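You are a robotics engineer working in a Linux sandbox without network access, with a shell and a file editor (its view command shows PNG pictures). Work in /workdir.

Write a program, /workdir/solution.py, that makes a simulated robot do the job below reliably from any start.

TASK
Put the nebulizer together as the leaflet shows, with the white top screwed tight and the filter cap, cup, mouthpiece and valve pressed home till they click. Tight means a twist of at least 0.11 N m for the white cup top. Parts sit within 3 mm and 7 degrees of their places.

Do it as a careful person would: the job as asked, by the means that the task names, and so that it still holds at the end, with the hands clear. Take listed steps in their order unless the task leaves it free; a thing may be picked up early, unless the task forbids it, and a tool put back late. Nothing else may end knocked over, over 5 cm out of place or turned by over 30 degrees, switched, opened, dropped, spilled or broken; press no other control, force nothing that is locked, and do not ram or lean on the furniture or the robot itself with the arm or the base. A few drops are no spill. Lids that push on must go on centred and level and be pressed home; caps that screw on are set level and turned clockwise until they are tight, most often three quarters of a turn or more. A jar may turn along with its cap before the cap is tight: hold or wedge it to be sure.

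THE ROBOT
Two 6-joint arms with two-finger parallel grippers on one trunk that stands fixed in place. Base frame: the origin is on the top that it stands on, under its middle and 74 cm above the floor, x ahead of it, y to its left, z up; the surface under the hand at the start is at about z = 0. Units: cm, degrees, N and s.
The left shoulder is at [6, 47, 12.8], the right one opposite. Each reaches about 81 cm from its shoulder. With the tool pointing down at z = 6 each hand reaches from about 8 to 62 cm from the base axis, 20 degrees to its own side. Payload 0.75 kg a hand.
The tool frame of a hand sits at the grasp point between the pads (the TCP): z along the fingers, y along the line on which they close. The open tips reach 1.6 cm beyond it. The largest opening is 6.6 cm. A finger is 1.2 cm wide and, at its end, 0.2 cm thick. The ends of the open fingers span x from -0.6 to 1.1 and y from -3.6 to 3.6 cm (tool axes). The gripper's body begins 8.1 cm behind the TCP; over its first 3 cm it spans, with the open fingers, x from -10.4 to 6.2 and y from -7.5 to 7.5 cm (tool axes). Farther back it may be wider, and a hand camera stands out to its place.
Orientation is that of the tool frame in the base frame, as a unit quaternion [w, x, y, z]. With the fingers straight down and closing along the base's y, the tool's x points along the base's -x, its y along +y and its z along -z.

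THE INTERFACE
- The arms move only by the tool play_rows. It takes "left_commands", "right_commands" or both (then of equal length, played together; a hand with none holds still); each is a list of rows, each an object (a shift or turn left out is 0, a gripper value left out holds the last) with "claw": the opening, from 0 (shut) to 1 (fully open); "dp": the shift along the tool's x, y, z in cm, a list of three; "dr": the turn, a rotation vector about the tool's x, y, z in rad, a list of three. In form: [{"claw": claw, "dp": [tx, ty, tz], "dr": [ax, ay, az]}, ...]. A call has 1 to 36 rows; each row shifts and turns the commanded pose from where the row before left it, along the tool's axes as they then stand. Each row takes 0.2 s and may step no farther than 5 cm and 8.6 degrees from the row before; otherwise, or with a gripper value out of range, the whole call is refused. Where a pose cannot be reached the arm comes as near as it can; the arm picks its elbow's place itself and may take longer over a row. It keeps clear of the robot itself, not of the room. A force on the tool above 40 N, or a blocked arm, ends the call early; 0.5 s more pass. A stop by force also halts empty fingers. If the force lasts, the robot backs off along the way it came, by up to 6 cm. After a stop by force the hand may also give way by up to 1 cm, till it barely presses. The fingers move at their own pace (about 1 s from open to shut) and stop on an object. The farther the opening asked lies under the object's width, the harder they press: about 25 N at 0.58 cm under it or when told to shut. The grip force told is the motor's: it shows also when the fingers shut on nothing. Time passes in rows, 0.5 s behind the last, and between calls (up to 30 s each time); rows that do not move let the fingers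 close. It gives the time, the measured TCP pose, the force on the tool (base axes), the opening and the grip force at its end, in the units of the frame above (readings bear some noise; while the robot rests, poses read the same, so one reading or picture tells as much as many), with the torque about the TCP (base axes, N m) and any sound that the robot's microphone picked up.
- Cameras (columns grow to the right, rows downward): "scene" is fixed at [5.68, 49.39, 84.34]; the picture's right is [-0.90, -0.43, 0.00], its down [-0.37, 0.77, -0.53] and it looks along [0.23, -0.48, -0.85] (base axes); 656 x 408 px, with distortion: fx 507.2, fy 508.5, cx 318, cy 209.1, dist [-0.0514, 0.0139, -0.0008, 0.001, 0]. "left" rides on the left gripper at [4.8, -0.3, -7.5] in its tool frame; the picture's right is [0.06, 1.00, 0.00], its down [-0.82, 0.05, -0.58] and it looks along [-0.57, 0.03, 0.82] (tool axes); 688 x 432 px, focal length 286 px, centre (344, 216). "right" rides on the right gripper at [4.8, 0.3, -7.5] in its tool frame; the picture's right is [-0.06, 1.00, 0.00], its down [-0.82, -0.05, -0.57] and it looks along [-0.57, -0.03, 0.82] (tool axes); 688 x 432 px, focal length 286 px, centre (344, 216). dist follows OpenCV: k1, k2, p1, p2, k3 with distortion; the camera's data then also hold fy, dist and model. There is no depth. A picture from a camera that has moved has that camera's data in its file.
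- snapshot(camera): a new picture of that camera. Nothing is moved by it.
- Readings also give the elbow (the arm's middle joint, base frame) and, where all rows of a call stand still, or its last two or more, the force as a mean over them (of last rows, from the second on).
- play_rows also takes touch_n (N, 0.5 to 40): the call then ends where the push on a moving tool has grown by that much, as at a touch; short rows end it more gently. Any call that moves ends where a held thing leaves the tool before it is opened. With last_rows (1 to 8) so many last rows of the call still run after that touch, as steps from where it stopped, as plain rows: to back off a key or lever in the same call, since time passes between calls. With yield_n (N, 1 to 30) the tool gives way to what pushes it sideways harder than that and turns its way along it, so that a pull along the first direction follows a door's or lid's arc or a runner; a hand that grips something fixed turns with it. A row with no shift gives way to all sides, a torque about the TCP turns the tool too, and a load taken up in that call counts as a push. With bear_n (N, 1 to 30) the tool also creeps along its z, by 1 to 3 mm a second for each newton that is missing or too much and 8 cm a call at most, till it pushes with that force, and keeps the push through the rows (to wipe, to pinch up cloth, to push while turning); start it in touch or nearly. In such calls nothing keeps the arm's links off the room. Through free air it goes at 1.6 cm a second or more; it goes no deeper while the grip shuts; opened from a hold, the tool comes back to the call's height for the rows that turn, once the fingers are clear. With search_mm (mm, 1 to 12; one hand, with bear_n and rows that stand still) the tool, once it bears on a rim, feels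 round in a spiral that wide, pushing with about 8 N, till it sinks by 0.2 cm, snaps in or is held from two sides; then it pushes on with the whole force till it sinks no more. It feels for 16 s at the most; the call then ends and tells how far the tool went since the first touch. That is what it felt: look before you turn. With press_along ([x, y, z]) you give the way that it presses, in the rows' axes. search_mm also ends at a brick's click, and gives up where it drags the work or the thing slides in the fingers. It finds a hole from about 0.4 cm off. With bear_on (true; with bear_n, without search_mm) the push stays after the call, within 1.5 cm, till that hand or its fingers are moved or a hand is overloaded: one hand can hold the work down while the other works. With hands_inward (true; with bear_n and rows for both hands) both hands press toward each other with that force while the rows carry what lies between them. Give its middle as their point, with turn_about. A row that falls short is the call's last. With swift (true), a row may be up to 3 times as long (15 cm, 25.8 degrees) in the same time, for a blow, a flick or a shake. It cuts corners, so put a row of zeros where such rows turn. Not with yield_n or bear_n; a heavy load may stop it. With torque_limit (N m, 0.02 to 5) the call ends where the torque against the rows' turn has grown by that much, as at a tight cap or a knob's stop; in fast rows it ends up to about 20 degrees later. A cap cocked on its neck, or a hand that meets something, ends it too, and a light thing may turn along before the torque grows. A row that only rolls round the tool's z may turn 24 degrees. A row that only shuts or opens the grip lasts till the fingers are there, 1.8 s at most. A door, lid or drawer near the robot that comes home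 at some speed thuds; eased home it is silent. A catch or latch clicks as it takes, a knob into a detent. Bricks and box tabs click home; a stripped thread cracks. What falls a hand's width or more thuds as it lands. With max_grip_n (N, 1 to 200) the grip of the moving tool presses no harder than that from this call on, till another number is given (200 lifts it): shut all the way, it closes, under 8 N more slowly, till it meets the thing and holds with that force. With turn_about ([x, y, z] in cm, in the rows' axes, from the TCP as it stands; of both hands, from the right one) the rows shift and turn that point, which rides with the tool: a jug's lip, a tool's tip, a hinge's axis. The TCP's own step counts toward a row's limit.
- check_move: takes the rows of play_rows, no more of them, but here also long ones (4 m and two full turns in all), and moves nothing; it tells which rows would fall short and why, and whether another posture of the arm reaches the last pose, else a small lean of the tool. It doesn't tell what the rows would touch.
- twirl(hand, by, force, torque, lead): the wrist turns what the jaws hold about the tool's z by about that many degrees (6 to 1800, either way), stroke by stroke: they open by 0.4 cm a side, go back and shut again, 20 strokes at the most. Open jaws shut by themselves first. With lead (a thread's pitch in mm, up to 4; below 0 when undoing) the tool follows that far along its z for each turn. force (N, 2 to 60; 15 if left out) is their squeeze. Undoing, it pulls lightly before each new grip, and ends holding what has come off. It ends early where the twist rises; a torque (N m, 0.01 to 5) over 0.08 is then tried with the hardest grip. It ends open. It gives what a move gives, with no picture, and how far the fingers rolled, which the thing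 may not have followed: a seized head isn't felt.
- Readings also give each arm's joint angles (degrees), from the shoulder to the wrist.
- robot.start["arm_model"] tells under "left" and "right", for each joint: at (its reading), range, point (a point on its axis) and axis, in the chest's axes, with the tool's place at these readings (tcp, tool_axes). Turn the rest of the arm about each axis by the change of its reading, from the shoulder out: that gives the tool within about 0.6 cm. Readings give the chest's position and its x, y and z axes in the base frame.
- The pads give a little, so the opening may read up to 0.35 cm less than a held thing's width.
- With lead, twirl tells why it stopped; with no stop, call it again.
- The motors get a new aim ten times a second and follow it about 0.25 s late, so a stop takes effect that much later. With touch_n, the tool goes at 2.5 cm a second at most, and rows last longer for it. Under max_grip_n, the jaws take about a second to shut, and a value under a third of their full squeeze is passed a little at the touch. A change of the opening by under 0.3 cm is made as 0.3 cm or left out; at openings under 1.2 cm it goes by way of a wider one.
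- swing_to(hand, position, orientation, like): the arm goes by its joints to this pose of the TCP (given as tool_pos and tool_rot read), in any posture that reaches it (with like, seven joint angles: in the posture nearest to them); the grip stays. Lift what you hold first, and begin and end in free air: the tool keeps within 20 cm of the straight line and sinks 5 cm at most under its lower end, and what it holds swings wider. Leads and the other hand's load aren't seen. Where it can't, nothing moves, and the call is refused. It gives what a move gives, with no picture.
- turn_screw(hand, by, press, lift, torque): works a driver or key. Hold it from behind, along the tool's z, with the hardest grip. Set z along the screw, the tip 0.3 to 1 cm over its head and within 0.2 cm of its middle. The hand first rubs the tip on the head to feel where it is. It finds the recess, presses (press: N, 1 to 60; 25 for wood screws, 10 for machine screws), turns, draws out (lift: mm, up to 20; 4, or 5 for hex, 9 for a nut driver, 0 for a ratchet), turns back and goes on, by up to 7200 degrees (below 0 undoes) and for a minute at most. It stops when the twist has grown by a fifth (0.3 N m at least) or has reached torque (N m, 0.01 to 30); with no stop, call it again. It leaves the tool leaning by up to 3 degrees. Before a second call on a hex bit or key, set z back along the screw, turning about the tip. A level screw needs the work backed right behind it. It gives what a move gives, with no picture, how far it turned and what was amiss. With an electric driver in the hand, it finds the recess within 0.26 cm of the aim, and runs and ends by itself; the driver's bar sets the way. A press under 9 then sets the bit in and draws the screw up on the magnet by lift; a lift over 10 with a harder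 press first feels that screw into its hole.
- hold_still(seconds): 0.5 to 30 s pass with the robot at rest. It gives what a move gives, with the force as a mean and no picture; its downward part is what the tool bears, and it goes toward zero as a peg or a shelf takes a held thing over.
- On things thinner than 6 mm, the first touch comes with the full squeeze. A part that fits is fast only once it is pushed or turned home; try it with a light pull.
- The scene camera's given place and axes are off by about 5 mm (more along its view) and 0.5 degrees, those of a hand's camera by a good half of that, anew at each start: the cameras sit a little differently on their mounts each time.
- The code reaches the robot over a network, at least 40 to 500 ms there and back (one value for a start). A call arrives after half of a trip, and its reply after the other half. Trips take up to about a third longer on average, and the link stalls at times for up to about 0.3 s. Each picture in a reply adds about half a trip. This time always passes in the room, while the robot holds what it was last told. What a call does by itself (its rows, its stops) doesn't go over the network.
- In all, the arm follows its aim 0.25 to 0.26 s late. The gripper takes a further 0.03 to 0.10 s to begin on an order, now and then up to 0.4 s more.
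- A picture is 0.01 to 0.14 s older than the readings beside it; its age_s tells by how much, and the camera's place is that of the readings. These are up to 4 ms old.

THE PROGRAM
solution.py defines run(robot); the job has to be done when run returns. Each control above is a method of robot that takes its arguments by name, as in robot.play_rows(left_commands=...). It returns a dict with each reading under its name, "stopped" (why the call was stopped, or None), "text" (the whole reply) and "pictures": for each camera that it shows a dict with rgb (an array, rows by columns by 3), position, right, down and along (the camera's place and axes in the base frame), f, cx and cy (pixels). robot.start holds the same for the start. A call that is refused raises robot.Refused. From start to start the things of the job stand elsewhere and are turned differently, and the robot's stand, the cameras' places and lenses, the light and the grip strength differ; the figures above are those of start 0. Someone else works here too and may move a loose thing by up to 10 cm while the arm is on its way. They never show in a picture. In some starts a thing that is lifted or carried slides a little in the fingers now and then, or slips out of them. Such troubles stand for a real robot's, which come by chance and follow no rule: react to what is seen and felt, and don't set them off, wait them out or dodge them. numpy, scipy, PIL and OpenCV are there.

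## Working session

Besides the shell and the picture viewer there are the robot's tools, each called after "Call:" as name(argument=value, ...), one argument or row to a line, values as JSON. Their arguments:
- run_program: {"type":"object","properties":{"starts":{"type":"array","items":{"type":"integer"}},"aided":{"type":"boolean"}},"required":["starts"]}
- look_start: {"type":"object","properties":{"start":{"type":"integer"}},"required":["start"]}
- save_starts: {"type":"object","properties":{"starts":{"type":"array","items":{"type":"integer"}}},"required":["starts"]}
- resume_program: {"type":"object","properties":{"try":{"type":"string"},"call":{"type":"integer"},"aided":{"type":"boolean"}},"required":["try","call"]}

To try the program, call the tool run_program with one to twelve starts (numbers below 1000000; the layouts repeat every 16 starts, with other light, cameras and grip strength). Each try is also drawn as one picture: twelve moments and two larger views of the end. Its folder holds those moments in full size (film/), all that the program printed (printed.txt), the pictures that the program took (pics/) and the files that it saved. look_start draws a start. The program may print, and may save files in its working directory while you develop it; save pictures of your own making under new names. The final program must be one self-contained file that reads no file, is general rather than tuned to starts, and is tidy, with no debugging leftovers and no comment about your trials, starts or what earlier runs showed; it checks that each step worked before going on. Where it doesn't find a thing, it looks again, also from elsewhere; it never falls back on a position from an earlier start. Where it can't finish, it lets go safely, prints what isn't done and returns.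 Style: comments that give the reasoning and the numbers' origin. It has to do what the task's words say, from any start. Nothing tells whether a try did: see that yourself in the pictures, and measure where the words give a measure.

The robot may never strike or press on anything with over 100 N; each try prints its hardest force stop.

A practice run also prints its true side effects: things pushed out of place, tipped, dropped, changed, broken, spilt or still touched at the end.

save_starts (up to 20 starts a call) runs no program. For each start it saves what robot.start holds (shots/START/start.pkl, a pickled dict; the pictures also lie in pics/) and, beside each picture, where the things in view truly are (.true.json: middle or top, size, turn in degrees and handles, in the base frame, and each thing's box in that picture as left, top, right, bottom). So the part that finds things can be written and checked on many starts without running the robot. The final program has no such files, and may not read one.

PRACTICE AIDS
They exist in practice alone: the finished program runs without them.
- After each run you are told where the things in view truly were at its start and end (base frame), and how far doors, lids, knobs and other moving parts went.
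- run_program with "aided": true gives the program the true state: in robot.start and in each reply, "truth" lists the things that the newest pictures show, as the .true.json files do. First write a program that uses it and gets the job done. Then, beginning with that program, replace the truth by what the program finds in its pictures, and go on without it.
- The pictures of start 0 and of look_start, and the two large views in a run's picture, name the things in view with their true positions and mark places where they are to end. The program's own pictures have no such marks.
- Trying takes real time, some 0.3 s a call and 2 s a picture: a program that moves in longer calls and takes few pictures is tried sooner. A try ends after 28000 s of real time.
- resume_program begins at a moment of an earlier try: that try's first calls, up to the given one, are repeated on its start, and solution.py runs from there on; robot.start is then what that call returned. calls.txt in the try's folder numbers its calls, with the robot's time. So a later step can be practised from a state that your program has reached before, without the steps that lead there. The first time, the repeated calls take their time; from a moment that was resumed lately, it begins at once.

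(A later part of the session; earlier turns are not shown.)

```bash
cd /workdir && cat src/80_job.py
```

```text
# --------------------------------------------------------------------------
# The job.
# --------------------------------------------------------------------------

JOSTLED = (0.15, 0.15, 0, 0, 0, 1)   # how far the work may shift a light thing on the table


def standing_guise(name, dropped):
    """The mouthpiece's spout is sought only once its tube is found."""
    shape = mouthpiece_shape() if name == "mouthpiece" else PARTS[name].shape
    lean = 5 if dropped else 0.05
    return Guise(shape, [np.eye(4)], 0.15, 1.5, 8, (0.3, 0.3, 0.25, lean, lean, 6), dropped)


def fallen_guise(name):
    shape, stances = fallen_shape(name), []
    for tilt, roll in FALLS[name]:
        pose = turn("x", tilt) @ turn("z", roll) @ shift(0, 0, -PARTS[name].height / 2)
        yaws = range(0, 360 if tilt < 180 else PARTS[name].period or 1, 15)
        stances += [turn("z", yaw) @ Body(shape, pose).resting(0) for yaw in yaws]
    return Guise(shape, stances, 0.3, 2.5, 30, (0.3, 0.3, 0.3, 7, 7, 7), True)


class Bench:
    """Gets the hands about, and keeps track of where everything is."""

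    def __init__(self, robot):
        self.arms = [Arm(robot, "left"), Arm(robot, "right")]
        self.world = World(robot, self.arms, [*FURNITURE, *PARTS])
        self.things = self.world.things
        self.furniture = dict(FURNITURE)   # the compressor's shape grows with each part
        self.parked = set()
        self.missed = {}      # things that a picture did not show, and where they should be
        self.unseen = set()   # parts that were let go, and that no picture has shown since
        self.sought = set()   # things that were looked for since the last part went home
        for arm in self.arms:
            self.world.find_mount(arm, robot.start["pictures"][arm.side])

    def seat(self, name, above=0.0):
        return self.things["compressor"].pose @ shift(*PARTS[name].seat) @ shift(0, 0, above)

    # ---- Getting about ----

    def safe_height(self, arm):
        """For the TCP: the fingertips or the load pass 3 cm above all but the leaflet."""
        tops = [self.furniture["compressor"].hull(),
                *(self.things[name].hull() for name in PARTS if name in self.things),
                *(room.hull() for room in self.world.reserved.values())]
        hanging = arm.load.hull()[:, 2].max() if arm.load else 0
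        return np.concatenate(tops)[:, 2].max() + 3 + max(hanging, 2)

    def park(self, arm):
        """Draws the hand back to before its shoulder."""
        if arm not in self.parked:
            arm.travel(hand_at(arm.shoulder + (20, 0, 9), 0, 0), self.safe_height(arm))
            self.parked.add(arm)

    def go(self, arm, pose):
        for other in self.arms:
            if other is not arm:
                self.park(other)
        self.parked.discard(arm)
        arm.travel(arm.raised(pose), self.safe_height(arm))

    # ---- Looking ----

    @staticmethod
    def enough(name):
        return PARTS[name].enough if name in PARTS else 0.58

    def look(self, arm):
        """Takes a picture and checks all that should be in it."""
        view = self.world.view(arm)
        for name in [*FURNITURE, *PARTS]:
            if name in self.things and self.things[name] is not arm.fence:
                share = self.world.check(arm, view, name, self.enough(name) - 0.05)
                if share is not None:
                    view.shares[name] = share
                    self.missed.pop(name, None)
                    if share < 0.35:   # as much as chance edges give
                        self.miss(name)
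                    elif self.sees(view, name):
                        self.unseen.discard(name)
        log('   look', arm.side, ' '.join(f'{k[:5]}={v:.2f}' for k, v in view.shares.items())); keep(self, arm, view)  #DEV
        return view

    def miss(self, name):
        self.missed[name] = self.things[name].pose[:3, 3]

    def sees(self, view, name):
        return view.shares.get(name, 0) >= self.enough(name) - 0.05

    def look_at(self, point, distance, slant=0, aside=0):
        arm, pose = best_viewpoint(self.world, point, distance, slant, aside)
        self.go(arm, pose)
        if arm.width < WIDEST - 0.5 and not arm.load:
            arm.jaws(WIDEST)
        return arm, self.look(arm)

    def look_round(self, name, distance, slant=0, asides=(-25, 25, 0)):
        """Pictures of a known thing from several sides."""
        views = []
        for aside in asides:
            views.append(self.look_at(self.things[name].pose[:3, 3], distance, slant, aside)[1])
            if name in self.missed:
                break
        return views

    def search(self, arm, view, name, middle, half, dropped=False):
        """Looks for a thing in one picture. A part that was dropped may lean or lie,
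        and it may have landed on the compressor or even part way on its seat."""
        if name in FURNITURE:
            yaws = {"compressor": range(0, 360, 10),
                    "leaflet": range(-126, -53, 6)}.get(name, range(0, 90, 10))
            standing = Guise(self.furniture[name], [turn("z", yaw) for yaw in yaws], 0.8, 4, 8,
                             (0.8, 0.8, 0.03, 0.05, 0.05, 6), False)
            haunts = [(standing, (*middle[:2], 0), half)]
        else:
            standing, low = standing_guise(name, dropped), (*middle[:2], 0.25)
            haunts = [(standing, low, half)]   # 0.25 will do for a tray and for the table
            if dropped:
                part, fallen = PARTS[name], fallen_guise(name)
                deck = carry(self.things["compressor"].pose, DECK * UP)
                haunts += [(fallen, low, half), (standing, deck, 8), (fallen, deck, 8)]
                haunts += [(standing, self.seat(name, height)[:3, 3], 1)
                           for height in np.arange(0, part.proud + part.entry + 0.2, 0.45)]
        if not self.world.search(arm, view, name, haunts, self.enough(name)):
            return False
        self.missed.pop(name, None)
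        if name == "mouthpiece" and self.things[name].shape is standing.shape:
            self.find_spout([view])
        return True

    def find(self, name, around):
        """Looks for a thing round a point, and then ever farther afield, till pictures
        from other sides bear a find out. Returns whether it is found."""
        log('-- find', name, around)  #DEV
        self.sought.add(name)
        self.things.pop(name, None)
        if name in PARTS and np.hypot(*(self.seat(name)[:3, 3] - around)[:2]) < 4:
            around = self.reserve_seat(name)
        distance, half, asides = (22, 12, (-30, 30)) if name in PARTS else (32, 16, (25,))
        # These spots cover the part of the table that the hands can reach.
        spots = sorted(lattice((18, 32, 46), range(-45, 46, 15), [0]),
                       key=lambda spot: np.linalg.norm(spot - around))
        for point, aside in [(around, 0), (around, -45), *product(spots, [0])]:
            self.missed[name] = around
            with suppress(OutOfReach):
                arm, view = self.look_at(point, distance, aside=aside)
                if self.search(arm, view, name, point, half, dropped=True):
                    views = self.look_round(name, distance - 2, asides=asides)
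                    if all(self.sees(view, name) for view in views):
                        report(self, name)  #DEV
                        self.world.reserved.pop(name, None)
                        return True
            self.things.pop(name, None)
        self.missed[name] = around
        return False

    def reserve_seat(self, name):
        """A part that was lost over its seat may stand on it, loose and cocked. Keeps the
        hands out of that room, and returns its middle."""
        part, room = PARTS[name], Shape()
        height = part.proud + part.entry + part.height
        room.tube(0, height, SOLID, np.hypot(*part.shape.hull()[:, :2].T).max() + 0.5)
        self.world.reserved[name] = Body(room, self.seat(name))
        return self.seat(name, height / 2)[:3, 3]

    def survey(self):
        """Finds the trays, one before each arm, what is on them, the compressor between
        them and the leaflet behind it. Each search begins halfway out in the hands' reach.
        A part that is not seen now is sought later."""
        self.survey_tray("right tray", -24, list(PARTS)[3:])
        if not self.find("compressor", np.array([31.0, 0, 3])):
            raise Trouble("the compressor was not found")
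        self.find("leaflet", self.things["compressor"].pose[:3, 3] + (12, 0, 0))
        for arm in self.arms:
            arm.fence = self.things.get("leaflet")
        self.survey_tray("left tray", 24, list(PARTS)[:3])

    def survey_tray(self, tray, y, names):
        middle = np.array([30.0, y, 0])
        if self.find(tray, middle):
            middle = self.things[tray].pose[:3, 3]
        for aside in (0, -40, 40):
            if not set(names) <= set(self.things):
                arm, view = self.look_at(middle, 24, aside=aside)
                for name in names:
                    if name not in self.things and not self.search(arm, view, name, middle, 8):
                        self.missed[name] = middle
        if {tray, "mouthpiece"} <= set(self.things) and "mouthpiece" in names:   # it is on a peg
            peg = (inverse(self.things[tray].pose) @ self.things["mouthpiece"].pose)[:3, 3]
            self.things[tray].shape = self.things[tray].shape.joined(peg_shape(), peg)

    def find_spout(self, views):
        """Turns the mouthpiece to where its spout stands out most from what lies beside it."""
        body, spout = self.things["mouthpiece"], spout_shape()
        body.shape = mouthpiece_shape()

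        def contrast(pose):   # chance edges give 0.3
            steps = [view.contrasts(Body(spout, pose), (0.5, 0, -0.5), self.things.values())
                     for view in views]
            return np.sum(np.abs(np.concatenate(steps)) - 0.3)
        body.pose = max((body.pose @ turn("z", yaw) for yaw in range(0, 360, 2)), key=contrast)
        body.shape = PARTS["mouthpiece"].shape
        self.world.renew(self.world.slots["mouthpiece"][5:], [2])

    def find_foot(self, views):
        """Turns the cup to where the bevels of its square foot lie on thin bright lines."""
        cup, foot, yaws = self.things["cup"], foot_shape(), np.arange(0, 90, 0.5)
        scores = np.array([
            np.mean([view.contrasts(Body(foot, cup.pose @ turn("z", yaw)), (-0.5, 1, -0.5)).mean()
                     for view in views]) for yaw in yaws])
        peak = np.maximum(scores - scores.max() / 2, 0) @ np.exp(4j * np.radians(yaws))
        cup.pose = cup.pose @ turn("z", np.angle(peak, deg=True) / 4)
        self.world.renew(self.world.slots["cup"][5:], [0.1])

    def track(self, arm):
        """Looks round, and finds how the held part sits in the fingers."""
        view, load = self.look(arm), arm.load
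        local = copy.copy(view)
        local.pose = inverse(arm.tool) @ view.pose
        others = [Body(body.shape, inverse(arm.tool) @ body.pose) for body in self.things.values()]

        def fitted(slide, swing):
            seen = Body(load.shape, shift(*PINCH - slide * arm.tool[2, :3]) @ turn("y", swing)
                        @ shift(*-PINCH) @ load.settled)
            lever = lever_of(seen.pose[:3, 3] - PINCH)
            doubt = lever @ spread(0.06, 0.03, 0.08, 0.7, 1.5, 0.7) @ lever.T
            if load.name == "mouthpiece":   # its spout shows how far it has rolled on the pads
                doubt[3:, 3:] += 2.5 ** 2 * np.outer(seen.pose[:3, 2], seen.pose[:3, 2])
            local.fit(seen, doubt, others)
            return local.agreement(seen, others, 1.0)[0], seen.pose
        (share, pose), boldness = fitted(0, 0), 0
        # It may have slid down between the pads, or have swung about them. The bolder the
        # guess, the better it must fit. Too little of a thin part shows to tell a small swing.
        slides, swings = np.arange(-0.6, 1.7, 0.2), np.outer(np.arange(4, 41, 4), (-1, 1)).ravel()
        for guesses, gain, thin in ((product([0], (-3, 3)), 0.05, ("filter", "baffle")),
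                                    (product(slides, [0]), 0.1, ()),
                                    (product(slides, swings[:6]), 0.15, ("filter",)),
                                    (product(slides, swings[6:]), 0.2, ("filter",))):
            needed = max(share - boldness + gain, 0.7)
            if needed < 0.92 and load.name not in thin:
                other = max((fitted(*guess) for guess in guesses), key=lambda fit: fit[0])
                log('   wide track', gain, round(share, 2), round(other[0], 2), step_between(load.pose, other[1]))  #DEV
                if other[0] > needed:
                    (share, pose), boldness = other, gain
                    load.settled = pose
        log('   track', round(share, 2), step_between(load.pose, pose), 'w', arm.width, arm.reply[arm.side + '_gripper_force'])  #DEV
        if share > 0.45:
            load.pose = pose
        keep(self, arm, view)  #DEV
        return view


class Job(Bench):
    """Puts the parts on the compressor."""

    def __init__(self, robot):
        super().__init__(robot)
        self.fitted = []
        self.twists = []     # the torques read while the top was turned
        self.tight = False

    def holder(self):
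        return next((arm for arm in self.arms if arm.load), None)

    def watch(self, arm, name):
        """Looks, and breaks off if a thing that the hand is about to work among is gone."""
        view = self.look(arm)
        if {name, "compressor", *(set(PARTS) - self.sought)} & set(self.missed):
            raise Trouble("something has been moved")
        return view

    def pick(self, arm, name, grasp, yaw=0.0):
        """Takes a part; `grasp` is the tool's pose in the part's frame."""
        part, body = PARTS[name], self.things[name]

        def above(height):
            return shift(0, 0, height) @ body.pose @ grasp
        # The last picture from above the part comes with the fingertips still clear of it.
        tips = carry(above(0), PINCH)[2]
        head = body.hull()[:, 2].max() - tips
        self.go(arm, above(max(head + 3, 7.5 - tips)))
        arm.jaws(opening(name))
        for height in (head + 1.3, 0.6, 0, None):
            if not self.sees(self.watch(arm, name), name):
                self.miss(name)
                raise Trouble(f"the {name} is not as it was seen")
            if height is not None:
                arm.move(above(height), pace=0.8)
                log('   miss', step_between(above(height), arm.tool))  #DEV
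        report(self, name)  #DEV
        arm.jaws(0, max_grip_n=part.grip)
        log('   shut', arm.width, arm.reply[arm.side + '_gripper_force'])  #DEV
        if not 0.55 * part.width < arm.width < part.width + 0.4:
            self.miss(name)
            raise Trouble(f"the fingers did not get hold of the {name}")
< truncated lines 299-363 >
...eans on its spout.
        if tilt_of(body.pose) > (50 if name == "mouthpiece" else 8):
            return False
        if tilt_of(body.pose) < 25:
            self.study(name)
        seat = self.seat(name, PARTS[name].proud)
        _, arm, grasp, place = best_grasp(self.world, name, body.pose, [seat])
        if arm is None and name == "mouthpiece":
            halfway = [pose for pose in (seat @ turn("z", yaw) for yaw in range(45, 360, 45))
                       if best_grasp(self.world, name, pose, [seat])[0] < 3]
            _, arm, grasp, place = best_grasp(self.world, name, body.pose, halfway)
        if arm is None:
            return False
        log('   plan', round(_, 2), arm.side, round(180 - tilt_of(grasp)), round(tilt_of(body.pose)))  #DEV
        self.pick(arm, name, grasp, heading((inverse(seat) @ place)[:, 0]))
        if name == "mouthpiece":   # it will be held upright
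            arm.load.shape = PARTS[name].shape
        return True

    def can_place(self, arm):
        """Whether the hand still gets to the seat, though its load may have swung."""
        load, part = arm.load, PARTS[arm.load.name]
        tool = self.seat(load.name, part.proud) @ turn("z", load.yaw) @ inverse(load.pose)
        joints = arm.joints_for(shift(0, 0, part.entry + 1) @ tool)
        return self.world.clearance(carry(tool, PALM)) > 0 and arm.can_hold(joints, 10, 0)

    def place(self, arm):
        """Sets the held part on its seat, pushes it home if it clicks, and lets go.
        Returns False if it is only set there to be taken again."""
        load, name, part = arm.load, arm.load.name, PARTS[arm.load.name]

        def above(height):
            return self.seat(name, part.proud + height) @ turn("z", load.yaw) @ inverse(load.pose)

        def too_high(height):
            return step_between(above(height), arm.tool)[2]
        # From either side the part does not hide its seat.
        self.go(arm, above(part.entry + 2.5) @ shift(0, 4.5, 0))
        views = [self.track(arm)]
        if "compressor" not in self.missed:
            arm.travel(arm.raised(above(part.entry + 2.5) @ shift(0, -4.5, 0)), 0)
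            views.append(self.track(arm))
        if not any(self.sees(view, "compressor") for view in views):
            self.miss("compressor")
        for height in (1.8, 1.1, 0.65, 0.35):
            if "compressor" in self.missed:
                raise Trouble("the compressor has been moved")
            if not self.can_place(arm):
                raise Trouble(f"the {name} has swung too far in the fingers")
            arm.move(above(part.entry + height), pace=0.8)
            self.track(arm)
            log('   miss', step_between(above(part.entry + height), arm.tool))  #DEV
        arm.line_up(above(part.entry + 0.35))
        log('   lined', step_between(above(part.entry + height), arm.tool))  #DEV
        for height in np.linspace(part.entry, 0, int(part.entry / 0.7) + 2)[1:]:
            arm.move(above(height), pace=0.25, free=False)
            log('   in', round(height, 2), step_between(above(height), arm.tool), arm.reply[arm.side + '_force'])  #DEV
            if too_high(height) > 0.8:
                break
        final = not part.period or abs(wrapped(load.yaw, part.period)) < 1
        if final and not arm.clicked:   # with little more than friction takes, to force nothing
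            arm.bear_down(12, too_high(0) + 2 * part.proud)
        else:
            arm.relax()
        self.world.loosen("compressor", JOSTLED)
        self.track(arm)
        log('   rest', step_between(above(0), arm.tool))  #DEV
        snug = 1.15 if name == "mouthpiece" else 0.5   # from this height on it may bind
        if too_high(0) > snug and not arm.clicked:
            load.refusals += 1
            if name == "cup":   # its square foot has 4 degrees of play: try to either side
                load.pose = load.pose @ turn("z", 5 * load.refusals * (-1) ** load.refusals)
                load.settled = load.pose
            raise Trouble(f"the {name} does not go in")
        if final and name in CLICKING and not arm.clicked:
            arm.bear_down(40, part.proud + 0.7)
            log('   pushed', step_between(above(0), arm.tool))  #DEV
        if final and name == "mouthpiece":   # the push may turn it, or the compressor under it
            for _ in range(3):
                self.world.loosen("compressor", JOSTLED)
                self.track(arm)
                log('   twist', step_between(above(0), arm.tool))  #DEV
                if abs(step_between(above(0), arm.tool)[5]) < 2:
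                    break
                arm.move(above(too_high(0) - 0.2), free=False)
                arm.relax()
        loose = 0 if final else too_high(0)   # unpushed, the mouthpiece sticks where it is let go
        self.expect(name, arm.tool @ load.pose, 0 if arm.clicked else part.proud + loose)
        self.release(arm)
        report(self, name)  #DEV
        return final

    def expect(self, name, pose, height):
        """Has the next pictures look for the part on its seat, turned like `pose`."""
        seat = self.seat(name, height)
        body = Body(PARTS[name].shape, seat @ turn("z", heading((inverse(seat) @ pose)[:, 0])))
        self.world.loosen("compressor", JOSTLED)
        self.world.put(name, body, (0.08, 0.08, 0.2, 1.5, 1.5, 2), base="compressor")
        self.unseen.add(name)

    def press(self, name):
        """Presses a part from above with the fingertips: till it clicks, or if it has
        clicked already, just enough to set it level."""
        part, (width, depth) = PARTS[name], CLICKING[name]
        proud, force = (0, 25) if self.fast(name) else (part.proud, 45)
        head = self.seat(name, part.height)[:3, 3]
        arm, yaw, pitch = best_reach(self.world, head, width, [0], name)
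        log('press', name, arm.side, pitch)  #DEV
        # Leaning fingertips touch a flat top with their lower corners.
        touch = np.array([0.05 + 0.04 * min(pitch, 10) * (depth == 0), 0, 0.1 - depth])

        def above(height):
            rim = carry(self.things[name].pose, part.height * UP)
            rim[2] = self.seat(name, proud + part.height + height)[2, 3]
            return hand_at(rim, yaw, pitch) @ shift(*-touch)
        self.go(arm, above(depth + 2.8))
        self.watch(arm, name)
        arm.jaws(width, max_grip_n=200)
        for height in (1.7, 1.0, 0.45):
            arm.move(above(depth + height), pace=0.6)
            self.look(arm)
            log('   miss', step_between(above(depth + height), arm.tool))  #DEV
        arm.line_up(above(depth + 0.45))
        arm.move(above(0), pace=0.3)
        log('   on', step_between(above(0), arm.tool))  #DEV
        arm.bear_down(force, proud + 0.35 + max(step_between(above(0), arm.tool)[2], 0))
        self.expect(name, self.things[name].pose, 0 if self.fast(name) else proud)
        arm.rise(depth + 2.5)
        arm.jaws(WIDEST)
        self.look(arm)
        report(self, name)  #DEV
        if not self.fast(name):
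            raise Trouble(f"the {name} did not click")

    def screw(self):
        """Turns the top clockwise, stroke by stroke, till it is tight.

        The cup's square foot keeps the cup from turning along, and a push from above keeps
        the compressor from it. Torque readings scatter by 0.025 N m, so the top counts as
        tight once a mean of them passes the task's 0.11 N m by four standard errors."""
        swing = 54   # to either side; the thread has two turns of 3 mm, and up to one is idle
        arm, yaw, pitch = best_reach(self.world, self.seat("top", 0.8)[:3, 3], WIDEST,
                                     [-swing, 0, swing], "top")
        log('screw', arm.side, pitch)  #DEV

        def at(angle, height):
            return hand_at(self.seat("top", 0.8 + height)[:3, 3], yaw + angle, pitch)
        self.go(arm, at(swing, 5.5))
        arm.jaws(WIDEST)
        for height in (3, 0.6):
            self.watch(arm, "top")
            arm.move(at(swing, height), pace=0.8)
        for _ in range(14):   # over four turns
            self.watch(arm, "top")
            arm.move(at(swing, 0), pace=0.6)
            level = step_between(at(swing, 0), arm.tool)[2]
            log('   miss', step_between(at(swing, 0), arm.tool))  #DEV
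            arm.jaws(0, max_grip_n=12)
            angle = swing
            while angle > -swing and not self.tight:
                angle -= 12 if self.gain(1) < 0.06 and self.gain(3) < 0.04 else 2.5
                arm.move(at(angle, level + 0.3 * (angle - swing) / 360), free=False, push=6)
                self.twists.append(-arm.tool[:3, 2] @ arm.reply[arm.side + "_torque"])
                self.tight = any(self.gain(count) > 0.11 + 0.1 / count ** 0.5
                                 for count in (2, 4, 8))
                log('   turn', angle, '%.3f %.3f' % (self.twists[-1], self.gain(1)), step_between(at(angle, 0), arm.tool), arm.width, arm.reply[arm.side + '_gripper_force'])  #DEV
            arm.relax()
            arm.jaws(WIDEST)
            self.world.loosen("top", (0.05, 0.05, 0.15, 1, 1, 0))
            self.world.loosen("compressor", JOSTLED)
            self.look(arm)
            report(self, 'top')  #DEV
            if self.tight:
                break
            arm.follow([arm.joints_for(at(back, 0.6)) for back in np.arange(angle, swing + 1, 6)])
        arm.rise(4.5)
        self.look(arm)
        if not self.tight:
            raise Trouble("the top did not get tight")

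    def gain(self, count):
        """By how much the last torques exceed those of the first two strokes, which are
        little but the wrist's friction."""
        return np.mean(self.twists[-count:]) - np.median(self.twists[:18]) if self.twists else 0

    def sits(self, name, play=0.0):
        """Whether the part is within the task's 3 mm and 7 degrees of its seat,
        or no more than `play` above that."""
        off, period = inverse(self.seat(name)) @ self.things[name].pose, PARTS[name].period
        log('   off', name, off[:3, 3], round(tilt_of(off), 1), round(heading(off[:, 0]), 1))  #DEV
        off[2, 3] -= np.clip(off[2, 3], 0, play)
        return (name not in self.missed and np.linalg.norm(off[:3, 3]) < 0.3 and tilt_of(off) < 7
                and (not period or abs(wrapped(heading(off[:, 0]), period)) < 7))

    def fast(self, name):
        return self.tight if name == "top" else any(arm.clicked for arm in self.arms)

    def find_missed(self, name):
        """Finds what the work on this part needs, and what else may have got in its way."""
        for other in [*FURNITURE, *PARTS]:
            needed = other in (name, "compressor")
            if other in self.missed and (needed or not (other in self.sought or self.holder())):
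                if not self.find(other, self.missed[other]) and needed:
                    raise Hopeless(f"the {other} was not found")

    def fit(self, name):
        """One attempt to bring a part home from wherever it is."""
        part = PARTS[name]
        play = 1.5 * part.proud
        self.find_missed(name)
        if not (self.holder() or self.fast(name) or self.sits(name, play) or self.bring(name)):
            self.stand_up(name)
            return
        arm = self.holder()
        # A part that was refused five times cannot lie in the fingers as it seems to.
        if arm and (arm.load.refusals == 5 or not self.can_place(arm)):
            self.set_down(arm)
            return
        if arm and not self.place(arm):
            return
        if not self.fast(name):
            self.confirm(name, play)
            if name == "top":
                self.screw()
            if name in CLICKING:
                self.press(name)
        elif name == "valve":   # it and the mouthpiece can click while still a little cocked
            self.press(name)
        self.confirm(name)
        del self.things[name]
        self.furniture["compressor"] = self.furniture["compressor"].joined(part.shape, part.seat)
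        self.things["compressor"].shape = self.furniture["compressor"]
        self.fitted.append(name)
        self.sought -= set(self.things)
        for arm in self.arms:
            arm.clicked = False

    def confirm(self, name, play=0.0):
        """Makes sure that the part sits; heights show best in slanting pictures.
        A click or a rising twist vouches for a part that is hard to make out."""
        for aside in (-30, 30, 0, None):
            if self.sits(name, play) and (self.fast(name) or name not in self.unseen):
                return
            if aside is not None:
                self.world.loosen(name, (0.1, 0.1, 0.2, 1, 1, 2))
                self.look_at(self.things[name].pose[:3, 3], 19, slant=abs(aside) + 5, aside=aside)
                report(self, name)  #DEV
        if name in self.unseen:
            self.miss(name)
        raise Trouble(f"the {name} does not sit right")

    def recover(self, name):
        """After a mishap: eases off, frees the fingers, and notes a part that has fallen."""
        for arm in set(self.arms) - self.parked:
            with suppress(Trouble):
                arm.relax()
                if arm.load and arm.clicked:   # lifting it now would lift the compressor
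                    self.expect(name, arm.tool @ arm.load.pose, 0)
                    self.release(arm)
            if not arm.load:
                arm.jaws(min(arm.width + 0.6, WIDEST))
            if not (name in self.things or self.holder()):
                self.missed.setdefault(name, arm.tool[:3, 3] * (1, 1, 0))

    def assemble(self):
        self.survey()
        for name in self.things: report(self, name)  #DEV
        for name in PARTS:
            cause = Trouble(f"the {name} could not be stood up")
            for _ in range(14):   # enough to take a part anew twice, with five tries each time
                log('== fit', name, _)  #DEV
                try:
                    self.fit(name)
                except Trouble as trouble:
                    print(name, 'TROUBLE', trouble); log('TROUBLE', trouble)  #DEV
                    cause = trouble
                    self.recover(name)
                if name in self.fitted or isinstance(cause, Hopeless):
                    break
            if name not in self.fitted:
                raise cause

    def withdraw(self):
        """Puts back what a hand still holds, and draws both hands clear."""
        for arm in sorted(self.arms, key=lambda arm: arm in self.parked):
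            if arm.load:
                with suppress(Trouble):
                    self.set_down(arm)
            with suppress(Trouble):
                self.park(arm)


def run(robot):
    job = Job(robot)
    try:
        job.assemble()
        print("The nebulizer is put together.")
    except Trouble as trouble:
        undone = ", ".join(name for name in PARTS if name not in job.fitted)
        print(f"Stopped, because {trouble}. Not fitted: {undone}.")
    job.withdraw()
```

```bash
cd /workdir && sed -n 295,368p src/80_job.py; cat src/70_plan.py
```

```text
        log('   shut', arm.width, arm.reply[arm.side + '_gripper_force'])  #DEV
        if not 0.55 * part.width < arm.width < part.width + 0.4:
            self.miss(name)
            raise Trouble(f"the fingers did not get hold of the {name}")
        del self.things[name]
        pose = inverse(arm.tool) @ body.pose
        pose[1, 3] -= carry(pose, carry(grasp, PINCH) * UP)[1]   # the fingers centre it
        shape = squeezed_filter_shape(arm.width, pose[1, :3]) if name == "filter" else body.shape
        arm.load = Load(name, shape, pose, yaw)
        arm.move(shift(0, 0, 3) @ arm.tool, pace=0.6, free=False)
        for other in self.things:
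            self.world.loosen(other, JOSTLED)
        self.track(arm)
        arm.load.settled = arm.load.pose

    def release(self, arm):
        load, arm.load = arm.load, None
        head = carry(arm.tool, load.hull())[:, 2].max() - carry(arm.tool, PINCH)[2]
        arm.jaws(opening(load.name))
        self.look(arm)
        arm.rise(head + 1.5)
        self.look(arm)

    def set_down(self, arm):
        """Puts the held part on a tray."""
        load = arm.load
        pose = best_putting(self.world, load.name, [(0, arm, inverse(load.pose))])[2]
        log('set down', load.name, arm.side, 180 - round(tilt_of(pose @ inverse(load.pose))), round(tilt_of(pose)), pose[:3, 3])  #DEV

        def above(height):
            return shift(0, 0, height) @ pose @ inverse(load.pose)
        self.go(arm, above(4))
        self.track(arm)
        for height in (1.5, 0.5, 0):
            arm.move(above(height), pace=0.5, free=height > 0)
        self.missed[load.name] = pose[:3, 3]   # it may yet topple or roll
        self.release(arm)

    def stand_up(self, name):
        """Takes a part that has fallen or is hemmed in, and puts it on a tray."""
        arm, grasp, _ = best_putting(self.world, name, holds_on(self.world, name))
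        log('stand up', name, arm.side, round(tilt_of(self.things[name].pose)), 180 - round(tilt_of(self.things[name].pose @ grasp)), round(tilt_of(_)))  #DEV
        self.pick(arm, name, grasp)
        self.set_down(arm)

    def study(self, name):
        """Finds out all about a standing part's pose that its seat asks for."""
        body = self.things[name]
        if body.pose[2, 3] < DECK + 0.5 and tilt_of(body.pose) < 8:   # it is on a level floor
            rim = shift(0, 0, PARTS[name].height)   # of which the pictures tell most
            self.world.loosen(name, tilt_of(body.pose) * np.array([0.04, 0.04, 0.04, 0, 0, 0]))
            body.pose = upright(body.pose @ rim) @ inverse(rim)
            self.world.renew(self.world.slots[name][3:5], [0.3, 0.3])
        else:   # it may be cocked on its seat or peg
            self.world.loosen(name, (0.1, 0.1, 0.2, 3, 3, 0))
        if name == "cup":   # its foot shows only from low down
            self.find_foot(self.look_round(name, 18, slant=42))
        if name == "mouthpiece":
            self.find_spout(self.look_round(name, 21, asides=(-35, 35)))
        if name in self.missed:
            raise Trouble(f"the {name} has been moved")
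        report(self, name)  #DEV

    def bring(self, name):
        """Takes the part so that it can go on its seat; returns False if it lies too badly.
        If no hand can turn the mouthpiece far enough on the way, it is first set there
        turned, and then taken again."""
        body = self.things[name]
        # Off its peg the mouthpiece hardly balances, so it is also taken as it leans on its spout.
        if tilt_of(body.pose) > (50 if name == "mouthpiece" else 8):
            return False
        if tilt_of(body.pose) < 25:
            self.study(name)
        seat = self.seat(name, PARTS[name].proud)
# --------------------------------------------------------------------------
# Choosing how to hold the hand.
# --------------------------------------------------------------------------

# Points on one finger, with its pad at y = 0: on three edges, closest together at the tip,
# and on the knuckle, which stands out as far as the gripper's body.
FINGER = np.concatenate([
    *(FINGER_OUTLINE[corner] + np.outer(np.linspace(0, 1, 9) ** 1.5, root - FINGER_OUTLINE[corner])
      for corner, root in ((1, (-3.5, 1.0, -8.1)), (2, (1.75, 0.3, -3.2)), (3, (2.5, 4.0, -8.1)))),
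    lattice((-1.5, 0, 1.5), (2, 3.1, 4.2), (-3.0, -5.5))])


def hand_at(point, yaw, pitch):
    """The tool's pose with the fingertips at the point, the camera looking along `yaw`,
    and the fingers leaning that way from straight down by `pitch`."""
    return shift(*point) @ turn("z", yaw) @ turn("y", 180 - pitch) @ shift(*-PINCH)


def upright(pose):
    return shift(*pose[:3, 3]) @ turn("z", heading(pose[:, 0]))


def awkwardness(world, arm, tool, width, rise=0.0, skip=()):
    """A cost for holding the tool there and lifting it by `rise`; infinite if the arm
    can't, or if the hand would touch anything but `skip`."""
    high = shift(0, 0, rise) @ tool
    if np.linalg.norm(carry(high, (0, 0, -arm.hand)) - arm.shoulder) > arm.upper + arm.fore + 2:
        return np.inf
    palm = carry(tool, PALM)
    fingers = carry(tool, np.concatenate([(FINGER + (0, width / 2, 0)) * (1, side, 1)
                                          for side in (1, -1)]))
    # The robot's trunk stands on the origin, and each arm's foot under its shoulder.
    room = min(world.clearance(palm, skip), palm[:, 2].min() - 0.5,
               np.hypot(*palm[:, :2].T).min() - 7,
               np.hypot(*(palm - arm.shoulder)[:, :2].T).min() - 11)
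    gap = min(world.clearance(fingers, skip), fingers[:, 2].min() + 0.1)
    if room < 0.8 or gap < 0.2:
        return np.inf
    postures = np.array([arm.joints_for(tool), arm.joints_for(high)])
    if not all(arm.can_hold(joints) for joints in postures) or np.ptp(postures, axis=0).max() > 60:
        return np.inf
    elbow, wrist = postures[:, 2].min() - arm.crank, postures[:, 4].min()
    return (2 / room ** 2 + 0.3 / (gap + 0.3) ** 2 + (25 / elbow) ** 3 + (15 / wrist) ** 2
            + np.sum((postures[0, [3, 4, 5]] / (100, 150, 150)) ** 4))


def opening(name):
    """With this opening the fingers pass over the part with room to spare."""
    return min(PARTS[name].width + 1.6, 1.85 * PARTS[name].width, WIDEST)


def taking_cost(world, arm, tool, name, skip):
    """The awkwardness of lifting a part. The fingers must not catch a tray's rim as they shut."""
    cost = awkwardness(world, arm, tool, opening(name), 3, skip)
    shut = cost < np.inf and awkwardness(world, arm, tool, PARTS[name].width, 3, [name])
    return max(cost, shut)


def best_grasp(world, name, source, places):
    """The cheapest way to take the part from `source` to one of `places`:
    cost, arm, the tool's pose in the part's frame, and the place, turned as need be."""
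    part, width, options = PARTS[name], opening(name), [(np.inf, None, None, None)]
    yaws = np.arange(0, 360, 10)
    if name == "mouthpiece":   # the spout has to pass between the fingers
        yaws = yaws[np.abs(wrapped(yaws - 90, 180)) <= 20]
    turns = yaws[None, :] - yaws[:, None]
    barred = np.where(turns % (part.period or 10), np.inf, 0)
    for pitch in (0, 10, -10, 20, -20, 28, 36, 44):
        leaning = (pitch / 22) ** 2
        if leaning > min(option[0] for option in options):
            break
        grasps = [hand_at((0, 0, part.pinch), yaw, pitch) for yaw in yaws]
        for arm in world.arms:
            taking = np.array([taking_cost(world, arm, source @ grasp, name, [name])
                               for grasp in grasps])
            if taking.min() == np.inf:
                continue
            for place in places:
                giving = [awkwardness(world, arm, place @ grasp, width, part.entry + 1, [name])
                          for grasp in grasps]
                costs = leaning + taking[:, None] + giving + barred
                take, give = np.unravel_index(costs.argmin(), costs.shape)
                turned = place @ turn("z", turns[take, give])
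                options.append((costs.min(), arm, grasps[take], turned))
    return min(options, key=lambda option: option[0])


def cheapest(options, purpose):
    cost, *choice = min(options, key=lambda option: option[0], default=[np.inf])
    if cost == np.inf:
        raise OutOfReach(f"no hand can get near enough {purpose}")
    return choice


LEANS = np.arange(-56, 49, 8)   # as far as the hand can lean before it meets the table


def holds_on(world, name):
    """The ways to take a part however it lies: cost, arm, the tool's pose in the part's frame."""
    pose = world.things[name].pose
    # A mouthpiece on its side is taken above its spout; all are taken a little below their axis.
    spout_aside = name == "mouthpiece" and abs(pose[2, 0]) > 0.5
    point = carry(pose, (4.25 if spout_aside else max(PARTS[name].pinch, 1.1)) * UP) - 0.15 * UP
    for arm, yaw, pitch in product(world.arms, heading(pose[:, 2]) + np.arange(0, 360, 30), LEANS):
        tool = hand_at(point, yaw, pitch)
        grasp = inverse(pose) @ tool
        if not 0.25 < abs(grasp[2, 1]) < 0.97:   # the pads lie flat on its sides or ends
            yield taking_cost(world, arm, tool, name, []) + (pitch / 50) ** 2, arm, grasp


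def best_putting(world, name, holds):
    """With which of the holds to put a part on a free spot of a tray, as upright as can be:
    the arm, the tool's pose in the part's frame, and the part's new pose.

    Leaning the hand from one side to the other rights a part that lies on its side.
    One that is upside down, or hemmed in, is first laid on its side in the open."""
    spots = [spot for tray in ("left tray", "right tray") if tray in world.things for spot
             in carry(world.things[tray].pose, lattice((-4, 0, 4), (-4, 0, 4), [TRAY_FLOOR]))]
    shape, width, takes, options = fallen_shape(name), opening(name), {}, []
    for (taking, arm, grasp), lean in product(holds, LEANS):
        tilt = tilt_of(hand_at((0, 0, 0), 0, lean) @ inverse(grasp))
        steady = tilt < 15 or name == "mouthpiece"   # beyond that, all topple that have no spout
        cost = taking + (tilt / 4 if steady else 12 + abs(tilt - 90) / 4) + (lean / 50) ** 2
        if cost < takes.get((arm, lean), [np.inf])[0]:
            takes[arm, lean] = cost, grasp
    for (arm, lean), (cost, grasp) in sorted(takes.items(), key=lambda take: take[1][0]):
        if any(option[0] < cost for option in options):
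            break
        for spot, yaw in product(spots, range(0, 360, 30)):
            put = Body(shape, hand_at(spot, yaw, lean) @ inverse(grasp))
            put.pose = put.resting(spot[2])
            room = world.clearance(put.hull(), [name])
            if room > 1:
                giving = awkwardness(world, arm, put.pose @ grasp, width, 3, [name])
                if giving < np.inf and tilt_of(put.pose) > 65:   # it will be taken again
                    again = hand_at(carry(put.pose @ grasp, PINCH), heading(-put.pose[:, 2]), 48)
                    giving += min(awkwardness(world, arm, again, width, 3, [name]), 10)
                options.append((cost + giving + 4 / room, arm, grasp, put.pose))
    return cheapest(options, f"to stand the {name} on a tray")


def best_reach(world, point, width, swings, name):
    """The arm, yaw and pitch with which to work on a point from as steep as can be,
    leaving the hand room to swing about it by the given angles."""
    options = []
    for arm in world.arms:
        for yaw in heading(point - arm.shoulder) + np.arange(-90, 91, 15):
            for pitch in (0, 5, 10, 15, 20, 26):
                tools = [hand_at(point, yaw + swing, pitch) for swing in swings]
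                cost = max(awkwardness(world, arm, tool, width, 2, [name]) for tool in tools)
                options.append((cost + (pitch / 10) ** 2, arm, yaw, pitch))
    return cheapest(options, f"to fasten the {name}")


def best_viewpoint(world, point, distance, slant, aside):
    """The arm and the tool's pose for a look at the point, at least `slant` off the
    vertical, and about `aside` off the line from the shoulder."""
    options = []
    for arm in world.arms:
        outward = heading(point - arm.shoulder)
        for yaw in np.arange(-90, 91, 10):
            for pitch in (-10, 0, 12, 25, 38):
                # 17 degrees off the tool's axis lies the middle of what the fingers leave free.
                ray = turn("z", outward + yaw) @ turn("y", -max(slant, pitch + 17))
                pose = (hand_at(point + distance * ray[:3, 2], outward + yaw, pitch)
                        @ shift(*PINCH - arm.mount[:3, 3]))
                cost = awkwardness(world, arm, pose, WIDEST) + (pitch / 25) ** 2
                options.append((cost + ((yaw - aside) / 20) ** 2, arm, pose))
    return cheapest(options, "to look")
```

```bash
cd /workdir && cat src/50_arm.py src/35_parts.py; ps aux | grep python | head
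```

```text
# --------------------------------------------------------------------------
# The arms.
# --------------------------------------------------------------------------

PINCH = np.array([0.25, 0.0, 1.5])   # where the fingertips hold a thing, in the tool's frame
WIDEST = 6.6
# Points on the gripper's body and the wrist, from the robot's description.
PALM = np.r_[lattice(np.linspace(-10.4, 6.2, 8), np.linspace(-7.5, 7.5, 7), (-8.1, -11.5)),
             lattice((-4, 0, 4), (-4, 0, 4), (-15, -19, -23))]


class Trouble(Exception):
    """A step did not go as it should."""


class OutOfReach(Trouble):
    """No hand can get there; nothing has moved."""


class Hopeless(Trouble):
    """Trying again would not help."""


def camera_pose(picture):
    pose = shift(*picture["position"])
    axes = np.transpose([picture["right"], picture["down"], picture["along"]])
    pose[:3, :3] = Rotation.from_matrix(axes).as_matrix()
    return pose


class Load(Body):
    """A part in the fingers, in the tool's frame. It is to go on its seat turned by `yaw`."""

    def __init__(self, name, shape, pose, yaw):
        super().__init__(shape, pose)
        self.name, self.yaw = name, yaw
        self.settled = pose   # where it lay after it last slid
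        self.refusals = 0


class Arm:
    """One arm. Poses given to it and taken from it are true ones: `errors`, which
    the World keeps up to date from the pictures, tell how they differ from readings."""

    # Standard deviations of the errors, from the robot's description: six joint
    # offsets, the sag of six joints under the hand's weight, the shoulder's place,
    # the camera's step on its mount, and a step of the tool that these leave over.
    ERRORS = np.r_[0.7, 0.8, 0.8, 2.5, 2.5, 2.5, 0.01, 0.6, 0.8, 0.5, 0.8, 0.01, 0.6, 0.3, 0.15,
                   0.3, 0.3, 0.3, 0.3, 0.3, 0.3, 0.025, 0.025, 0.025, 0.08, 0.08, 0.1]
    MOUNT, REST = slice(15, 21), slice(21, 27)
    # Degrees by which friction keeps each joint behind its command, unloaded and for each
    # unit of burden: a little under the true dead band, so that no move overshoots.
    FRICTION = np.array([[0.1, 0.55, 0.37, 0.15, 0.25, 0.2], [0, 0.38, 0, 0, 0, 0]])
    STIFFNESS = np.array([43, 265, 227, 10, 45, 10])   # N m per rad

    def __init__(self, robot, side):
        self.robot, self.side = robot, side
        model = robot.start["arm_model"][side]
        joints = [0, 1, 3, 4, 5, 6]   # the third of the seven listed is rigid
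        points = np.array(model["point"])[joints] + robot.start["chest position"]
        tool = shift(*np.add(model["tcp"], robot.start["chest position"]))
        tool[:3, :3] = Rotation.from_matrix(np.transpose(model["tool_axes"])).as_matrix()
        self.limits = np.array(model["range"])[joints] + (2, -2)
        self.mirror = np.sign(model["axis"][0][2])
        self.shoulder = points[1]
        links = np.diff([points[1], points[2], points[4], tool[:3, 3]], axis=0)
        self.upper, self.fore, self.hand = np.linalg.norm(links, axis=1)
        self.crank = np.degrees(np.arccos(links[0, 2] / self.upper)) * np.sign(
            links[0, :2] @ links[1, :2]) - model["at"][1]
        self.mount = inverse(tool) @ camera_pose(robot.start["pictures"][side])
        self.errors = np.zeros(len(self.ERRORS))
        self.load = None
        self.fence = None        # a thing too tall to pass over
        self.clicked = False     # whether the part in work was heard to click home
        self.read(robot.start)
        self.aim = self.joints   # the joints' command
        self.lag = np.zeros(6)   # by how much it leads them against friction

    def chain(self, joints):
        """The tool's pose by the readings, and each joint's axis and a point on it."""
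        swung = shift(*self.shoulder) @ turn("z", self.mirror * joints[0])
        elbow = swung @ turn("y", joints[1] + self.crank) @ shift(0, 0, self.upper)
        wrist = (elbow @ turn("y", joints[2] - self.crank - 90) @ shift(self.fore, 0, 0)
                 @ turn("x", self.mirror * joints[3]))
        tool = (wrist @ turn("y", joints[4] + 90) @ turn("z", self.mirror * joints[5])
                @ shift(0, 0, self.hand))
        axes = np.array([self.mirror * UP, swung[:3, 1], swung[:3, 1], self.mirror * wrist[:3, 0],
                         wrist[:3, 1], self.mirror * tool[:3, 2]])
        return tool, axes, np.array([swung, swung, elbow, wrist, wrist, wrist])[:, :3, 3]

    def unchain(self, tool):
        """The joints that read as this tool pose; the elbow is straight if it is too far."""
        wrist = tool[:3, 3] - self.hand * tool[:3, 2] - self.shoulder
        span = min(np.linalg.norm(wrist), self.upper + self.fore - 1e-6)
        lean = np.degrees(np.arctan2(np.hypot(wrist[0], wrist[1]), wrist[2]))
        links = np.array([self.upper, self.fore])
        cosines = (links ** 2 + span ** 2 - links[::-1] ** 2) / (2 * links * span)
        at_shoulder, at_wrist = np.degrees(np.arccos(np.clip(cosines, -1, 1)))
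        second = lean - at_shoulder - self.crank
        forearm = turn("z", heading(wrist)) @ turn("y", lean + at_wrist - 90)
        local = forearm[:3, :3].T @ tool[:3, :3]
        return np.array([
            self.mirror * heading(wrist), second, lean + at_wrist - second,
            self.mirror * heading((-local[2, 2], local[1, 2])),
            np.degrees(np.arccos(np.clip(local[0, 2], -1, 1))),
            self.mirror * heading((-local[0, 0], local[0, 1]))])

    def burden(self, joints):
        """Each joint's lever on the hand's weight, which acts some 12 cm behind the TCP,
        in units of a usual 50 cm."""
        tool, axes, points = self.chain(joints)
        return -np.cross(axes, carry(tool, (0, 0, -12)) - points)[:, 2] / 50

    def winding(self):
        """For each joint, the rad by which it gives to each N on the fingertips,
        and the cm that these move for each rad."""
        tool, axes, points = self.chain(self.joints + self.errors[:6])
        levers = np.cross(axes, carry(tool, PINCH) - points)
        return levers / 100 / self.STIFFNESS[:, None], levers

    def true_tool(self, joints, errors):
        tool = self.chain(joints + errors[:6] + errors[6:12] * self.burden(joints))[0]
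        return nudged(shift(*errors[12:15]) @ tool, errors[self.REST])

    def true_camera(self, errors):
        return self.true_tool(self.joints, errors) @ nudged(self.mount, errors[self.MOUNT])

    @property
    def tool(self):
        return self.true_tool(self.joints, self.errors)

    def joints_for(self, tool):
        """The joint readings at which the tool truly has this pose."""
        read = tool
        for _ in range(3):
            read = nudged(read, step_between(self.true_tool(self.unchain(read), self.errors), tool))
        return self.unchain(read)

    def can_hold(self, joints, bend=25, spare=5):
        """Whether the joints are in range with `spare` degrees to go, and the elbow and the
        wrist bent enough to move the tool in any direction. Near full stretch the readings
        also err irregularly."""
        lowest, highest = self.limits.T
        return bool(np.all((joints - spare > lowest) & (joints + spare < highest))
                    and min(joints[2] - self.crank, joints[4]) > bend)

    def read(self, reply):
        w, x, y, z = reply[self.side + "_tool_rot"]
        tool = shift(*reply[self.side + "_tool_pos"])
        tool[:3, :3] = Rotation.from_quat([x, y, z, w]).as_matrix()
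        self.joints = self.unchain(tool)
        self.width = reply[self.side + "_width"]
        self.reply = reply

    def play(self, rows, **options):
        try:
            self.read(self.robot.play_rows(**{self.side + "_commands": rows}, **options))
        except self.robot.Refused as refusal:
            raise Trouble(f"the robot refused a move ({refusal})") from refusal
        sounds = self.reply.get("heard") or ""
        self.clicked = (self.clicked or "snap" in sounds) and "pop" not in sounds
        return self.reply["stopped"]

    def send(self, aims, rest=1):
        """Moves the command through these joint angles. Returns why it stopped, if it did."""
        rows = []
        for aim in aims:
            step = step_between(np.eye(4), inverse(self.chain(self.aim)[0]) @ self.chain(aim)[0])
            count = step_count(step, 4.5, 8)   # a row may step 5 cm and 8.6 degrees
            poses = [nudged(np.eye(4), step * k / count) for k in range(count + 1)]
            for here, there in zip(poses, poses[1:]):
                row = step_between(np.eye(4), inverse(here) @ there)
                rows.append({"dp": row[:3].tolist(), "dr": np.radians(row[3:]).tolist()})
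            self.aim = aim
        rows += [{}] * rest
        for first in range(0, len(rows), 36):
            stopped = self.play(rows[first:first + 36])
            if stopped:   # the robot then takes the measured pose as its command
                self.aim, self.lag = self.joints, np.zeros(6)
                break
        if self.load and (self.width < 0.5 * PARTS[self.load.name].width
                          or "left the tool" in (stopped or "")):
            name, self.load = self.load.name, None
            raise Trouble(f"the {name} slipped out of the fingers")
        return stopped

    def follow(self, path, free=True, push=0):
        """Takes the joints along a path, bearing down with `push` N. The command leads each
        joint by its friction. In free air, where the joints came to rest tells where the
        command stands, which the robot does not report."""
        if free:
            self.aim = self.aim + 0.6 * (self.joints + self.lag - self.aim)
        aims, before, wound = [], self.joints, np.degrees(self.winding()[0] @ UP) * -push
        for joints in path:
            friction = self.FRICTION[0] + self.FRICTION[1] * np.abs(self.burden(joints))
            self.lag = np.clip(self.lag + 6 * (joints - before), -friction, friction)
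            aims.append(joints + self.lag + wound)
            before = joints
        if self.send(aims):
            raise Trouble(f"the {self.side} hand met something")

    def line(self, first, last, pace):
        """Joints along the straight line between two poses, `pace` cm apart at most.
        Where a joint is at the end of its range, the tool leaves the line a little."""
        step = step_between(first, last)
        count = step_count(step, pace, 5)
        return [np.clip(self.joints_for(nudged(first, step * k / count)), *self.limits.T)
                for k in range(1, count + 1)]

    def move(self, pose, pace=1.0, **options):
        if not self.can_hold(self.joints_for(pose), bend=3, spare=-1):
            raise OutOfReach(f"the {self.side} arm cannot reach far enough")
        self.follow(self.line(self.tool, pose, pace), **options)

    def line_up(self, pose):
        """Friction leaves each move off by up to a millimetre or two, by chance. So the
        move is repeated till the tool has come to rest within 0.6 mm sideways."""
        for _ in range(3):
            if np.hypot(*step_between(pose, self.tool)[:2]) > 0.06:
                self.move(pose)

    def rise(self, height):
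        above = self.raised(self.tool, self.tool[2, 3] + height)
        self.follow(self.line(self.tool, above, 0.8), free=False)

    def raised(self, pose, height=0.0):
        """The pose at that height or above, drawn in as far as the arm's length
        and the fence ask."""
        pose = shift(0, 0, max(height - pose[2, 3], 0)) @ pose
        inward = shift(*unit((self.shoulder - pose[:3, 3]) * (1, 1, 0)))
        for _ in range(20):
            fenced = self.fence and self.fence.distance(carry(pose, PALM)) < 0.8
            if self.joints_for(pose)[2] - self.crank > 20 and not fenced:
                break
            pose = inward @ pose
        return pose

    def travel(self, pose, height):
        """Rises, swings over joint by joint, which keeps each in its range, and sinks."""
        first, last = self.raised(self.tool, height), self.raised(pose, height)
        start, end = self.joints_for(first), self.joints_for(last)
        stations = [self.tool, first]
        for joints in np.linspace(start, end, int(np.abs(end - start).max() / 15) + 2)[1:]:
            stations.append(self.raised(self.true_tool(joints, self.errors), height))
        stations.append(pose)
        self.follow([joints for here, there in zip(stations, stations[1:])
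                     for joints in self.line(here, there, 2.2)])

    def bear_down(self, most, deepest):
        """Presses down harder and harder, till a click is heard, the force is `most` N
        or the fingertips have sunk by `deepest` cm, and eases off again.

        A command that merely lay lower would bend the soft wrist aside. So each joint
        is wound up by its share of a downward force, and of a level force that undoes
        most of the fingertips' drift. The winding also tells the force more steadily
        than the motors do, though friction takes up to 12 N of it."""
        start, clicked = carry(self.tool, PINCH), self.clicked
        for _ in range(most // 3 + 8):
            winding, levers = self.winding()
            give = levers.T @ winding   # cm per N
            wound = np.radians(self.aim - self.joints - self.lag)
            force = -np.linalg.solve(give, wound @ levers)[2]
            *drift, rise = carry(self.tool, PINCH) - start
            log('   push', carry(self.tool, PINCH) - start, round(force, 1), self.reply.get(self.side + '_mean force'), self.width)  #DEV
            if (self.clicked != clicked or force > most or -rise > deepest
                    or self.reply[self.side + "_force"][2] > 36):   # the robot stops at 40 N
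                break
            back = np.linalg.solve(give[:2, :2], drift) * -0.8
            down = 3.5 * max(1 - np.dot(drift, drift) / 0.25 ** 2, 0)
            more = np.degrees(winding @ np.r_[back, -down])
            if self.send([self.aim + more / 2, self.aim + more], rest=2):
                break
        self.relax()

    def relax(self):
        """Brings the command back to where the joints are."""
        self.lag = np.zeros(6)
        self.send(np.linspace(self.aim, self.joints, 4)[1:])

    def jaws(self, width, **options):
        self.play([{"claw": float(np.clip(width / WIDEST, 0, 1))}, {}], **options)


# seat: the part's final place on the compressor.   proud: how far above it the part
# rests before it is pressed or screwed home.   entry: how far it sinks to come to rest.
# period: the turn after which it fits again (0: it is round).
# pinch, width, grip: the height and width at which it is held, and how hard (N).
# enough: the share of its edges that a picture must confirm.
Part = namedtuple("Part", "shape seat proud entry height period pinch width grip enough")

PARTS = {   # in the leaflet's order
    "filter": Part(filter_shape(), (-4.5, 0, 7.8), 0, 0.9, 2.0, 0, 1.3, 1.8, 6, 0.7),
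    "cap": Part(cap_shape(), (-4.5, 0, 7.8), 0.1, 1.9, 2.45, 0, 0.9, 3.3, 25, 0.7),
    "cup": Part(cup_shape(), (3.5, 0, 7.8), 0.1, 1.2, 5.8, 90, 4.0, 4.2, 25, 0.55),
    "baffle": Part(baffle_shape(), (3.5, 0, 9.8), 0, 3.8, 5.0, 0, 3.9, 1.2, 20, 0.6),
    "top": Part(top_shape(), (3.5, 0, 12.5), 0.6, 1.8, 3.4, 0, 0.6, 5.0, 20, 0.7),
    "mouthpiece": Part(mouthpiece_shape().joined(spout_shape()),
                       (3.5, 0, 13.95), 0.45, 1.5, 4.5, 360, 2.8, 2.85, 25, 0.6),
    "valve": Part(valve_shape(), (3.5, 0, 17.75), 0.4, 0.3, 1.85, 0, 0.9, 3.0, 25, 0.7),
}

# The parts that click: the opening at which the fingertips press on them, and how
# deep the tapered tips then stand in an open rim.
CLICKING = {"cap": (1.3, 0), "cup": (2.8, 0.7), "mouthpiece": (2.25, 0), "valve": (1.3, 0)}

# How a dropped part can come to lie: the tilt of its axis, and its turn about that axis.
FALLS = {
    "filter": [(90, 0)],
    "cap": [(90, 0), (180, 0)],
    "cup": [(77, 0), (90, 45), (180, 0)],
    "baffle": [(97, 0)],
    "top": [(90, 0), (125, 0)],
    "mouthpiece": [(90, 86), (90, -86), (38, 0), (162, 0), (180, 0)],
    "valve": [(55, 0), (90, 0), (180, 0)],
}

FURNITURE = {"compressor": compressor_shape(), "leaflet": leaflet_shape(),
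             "left tray": tray_shape(), "right tray": tray_shape()}


agent     5128  0.0  0.0   7696  3160 ?        S    Jan03   0:00 timeout 1500 python3 k3.py cup baffle top
agent     5334  0.0  0.0   4320  2624 ?        S    00:15   0:00 grep python
```

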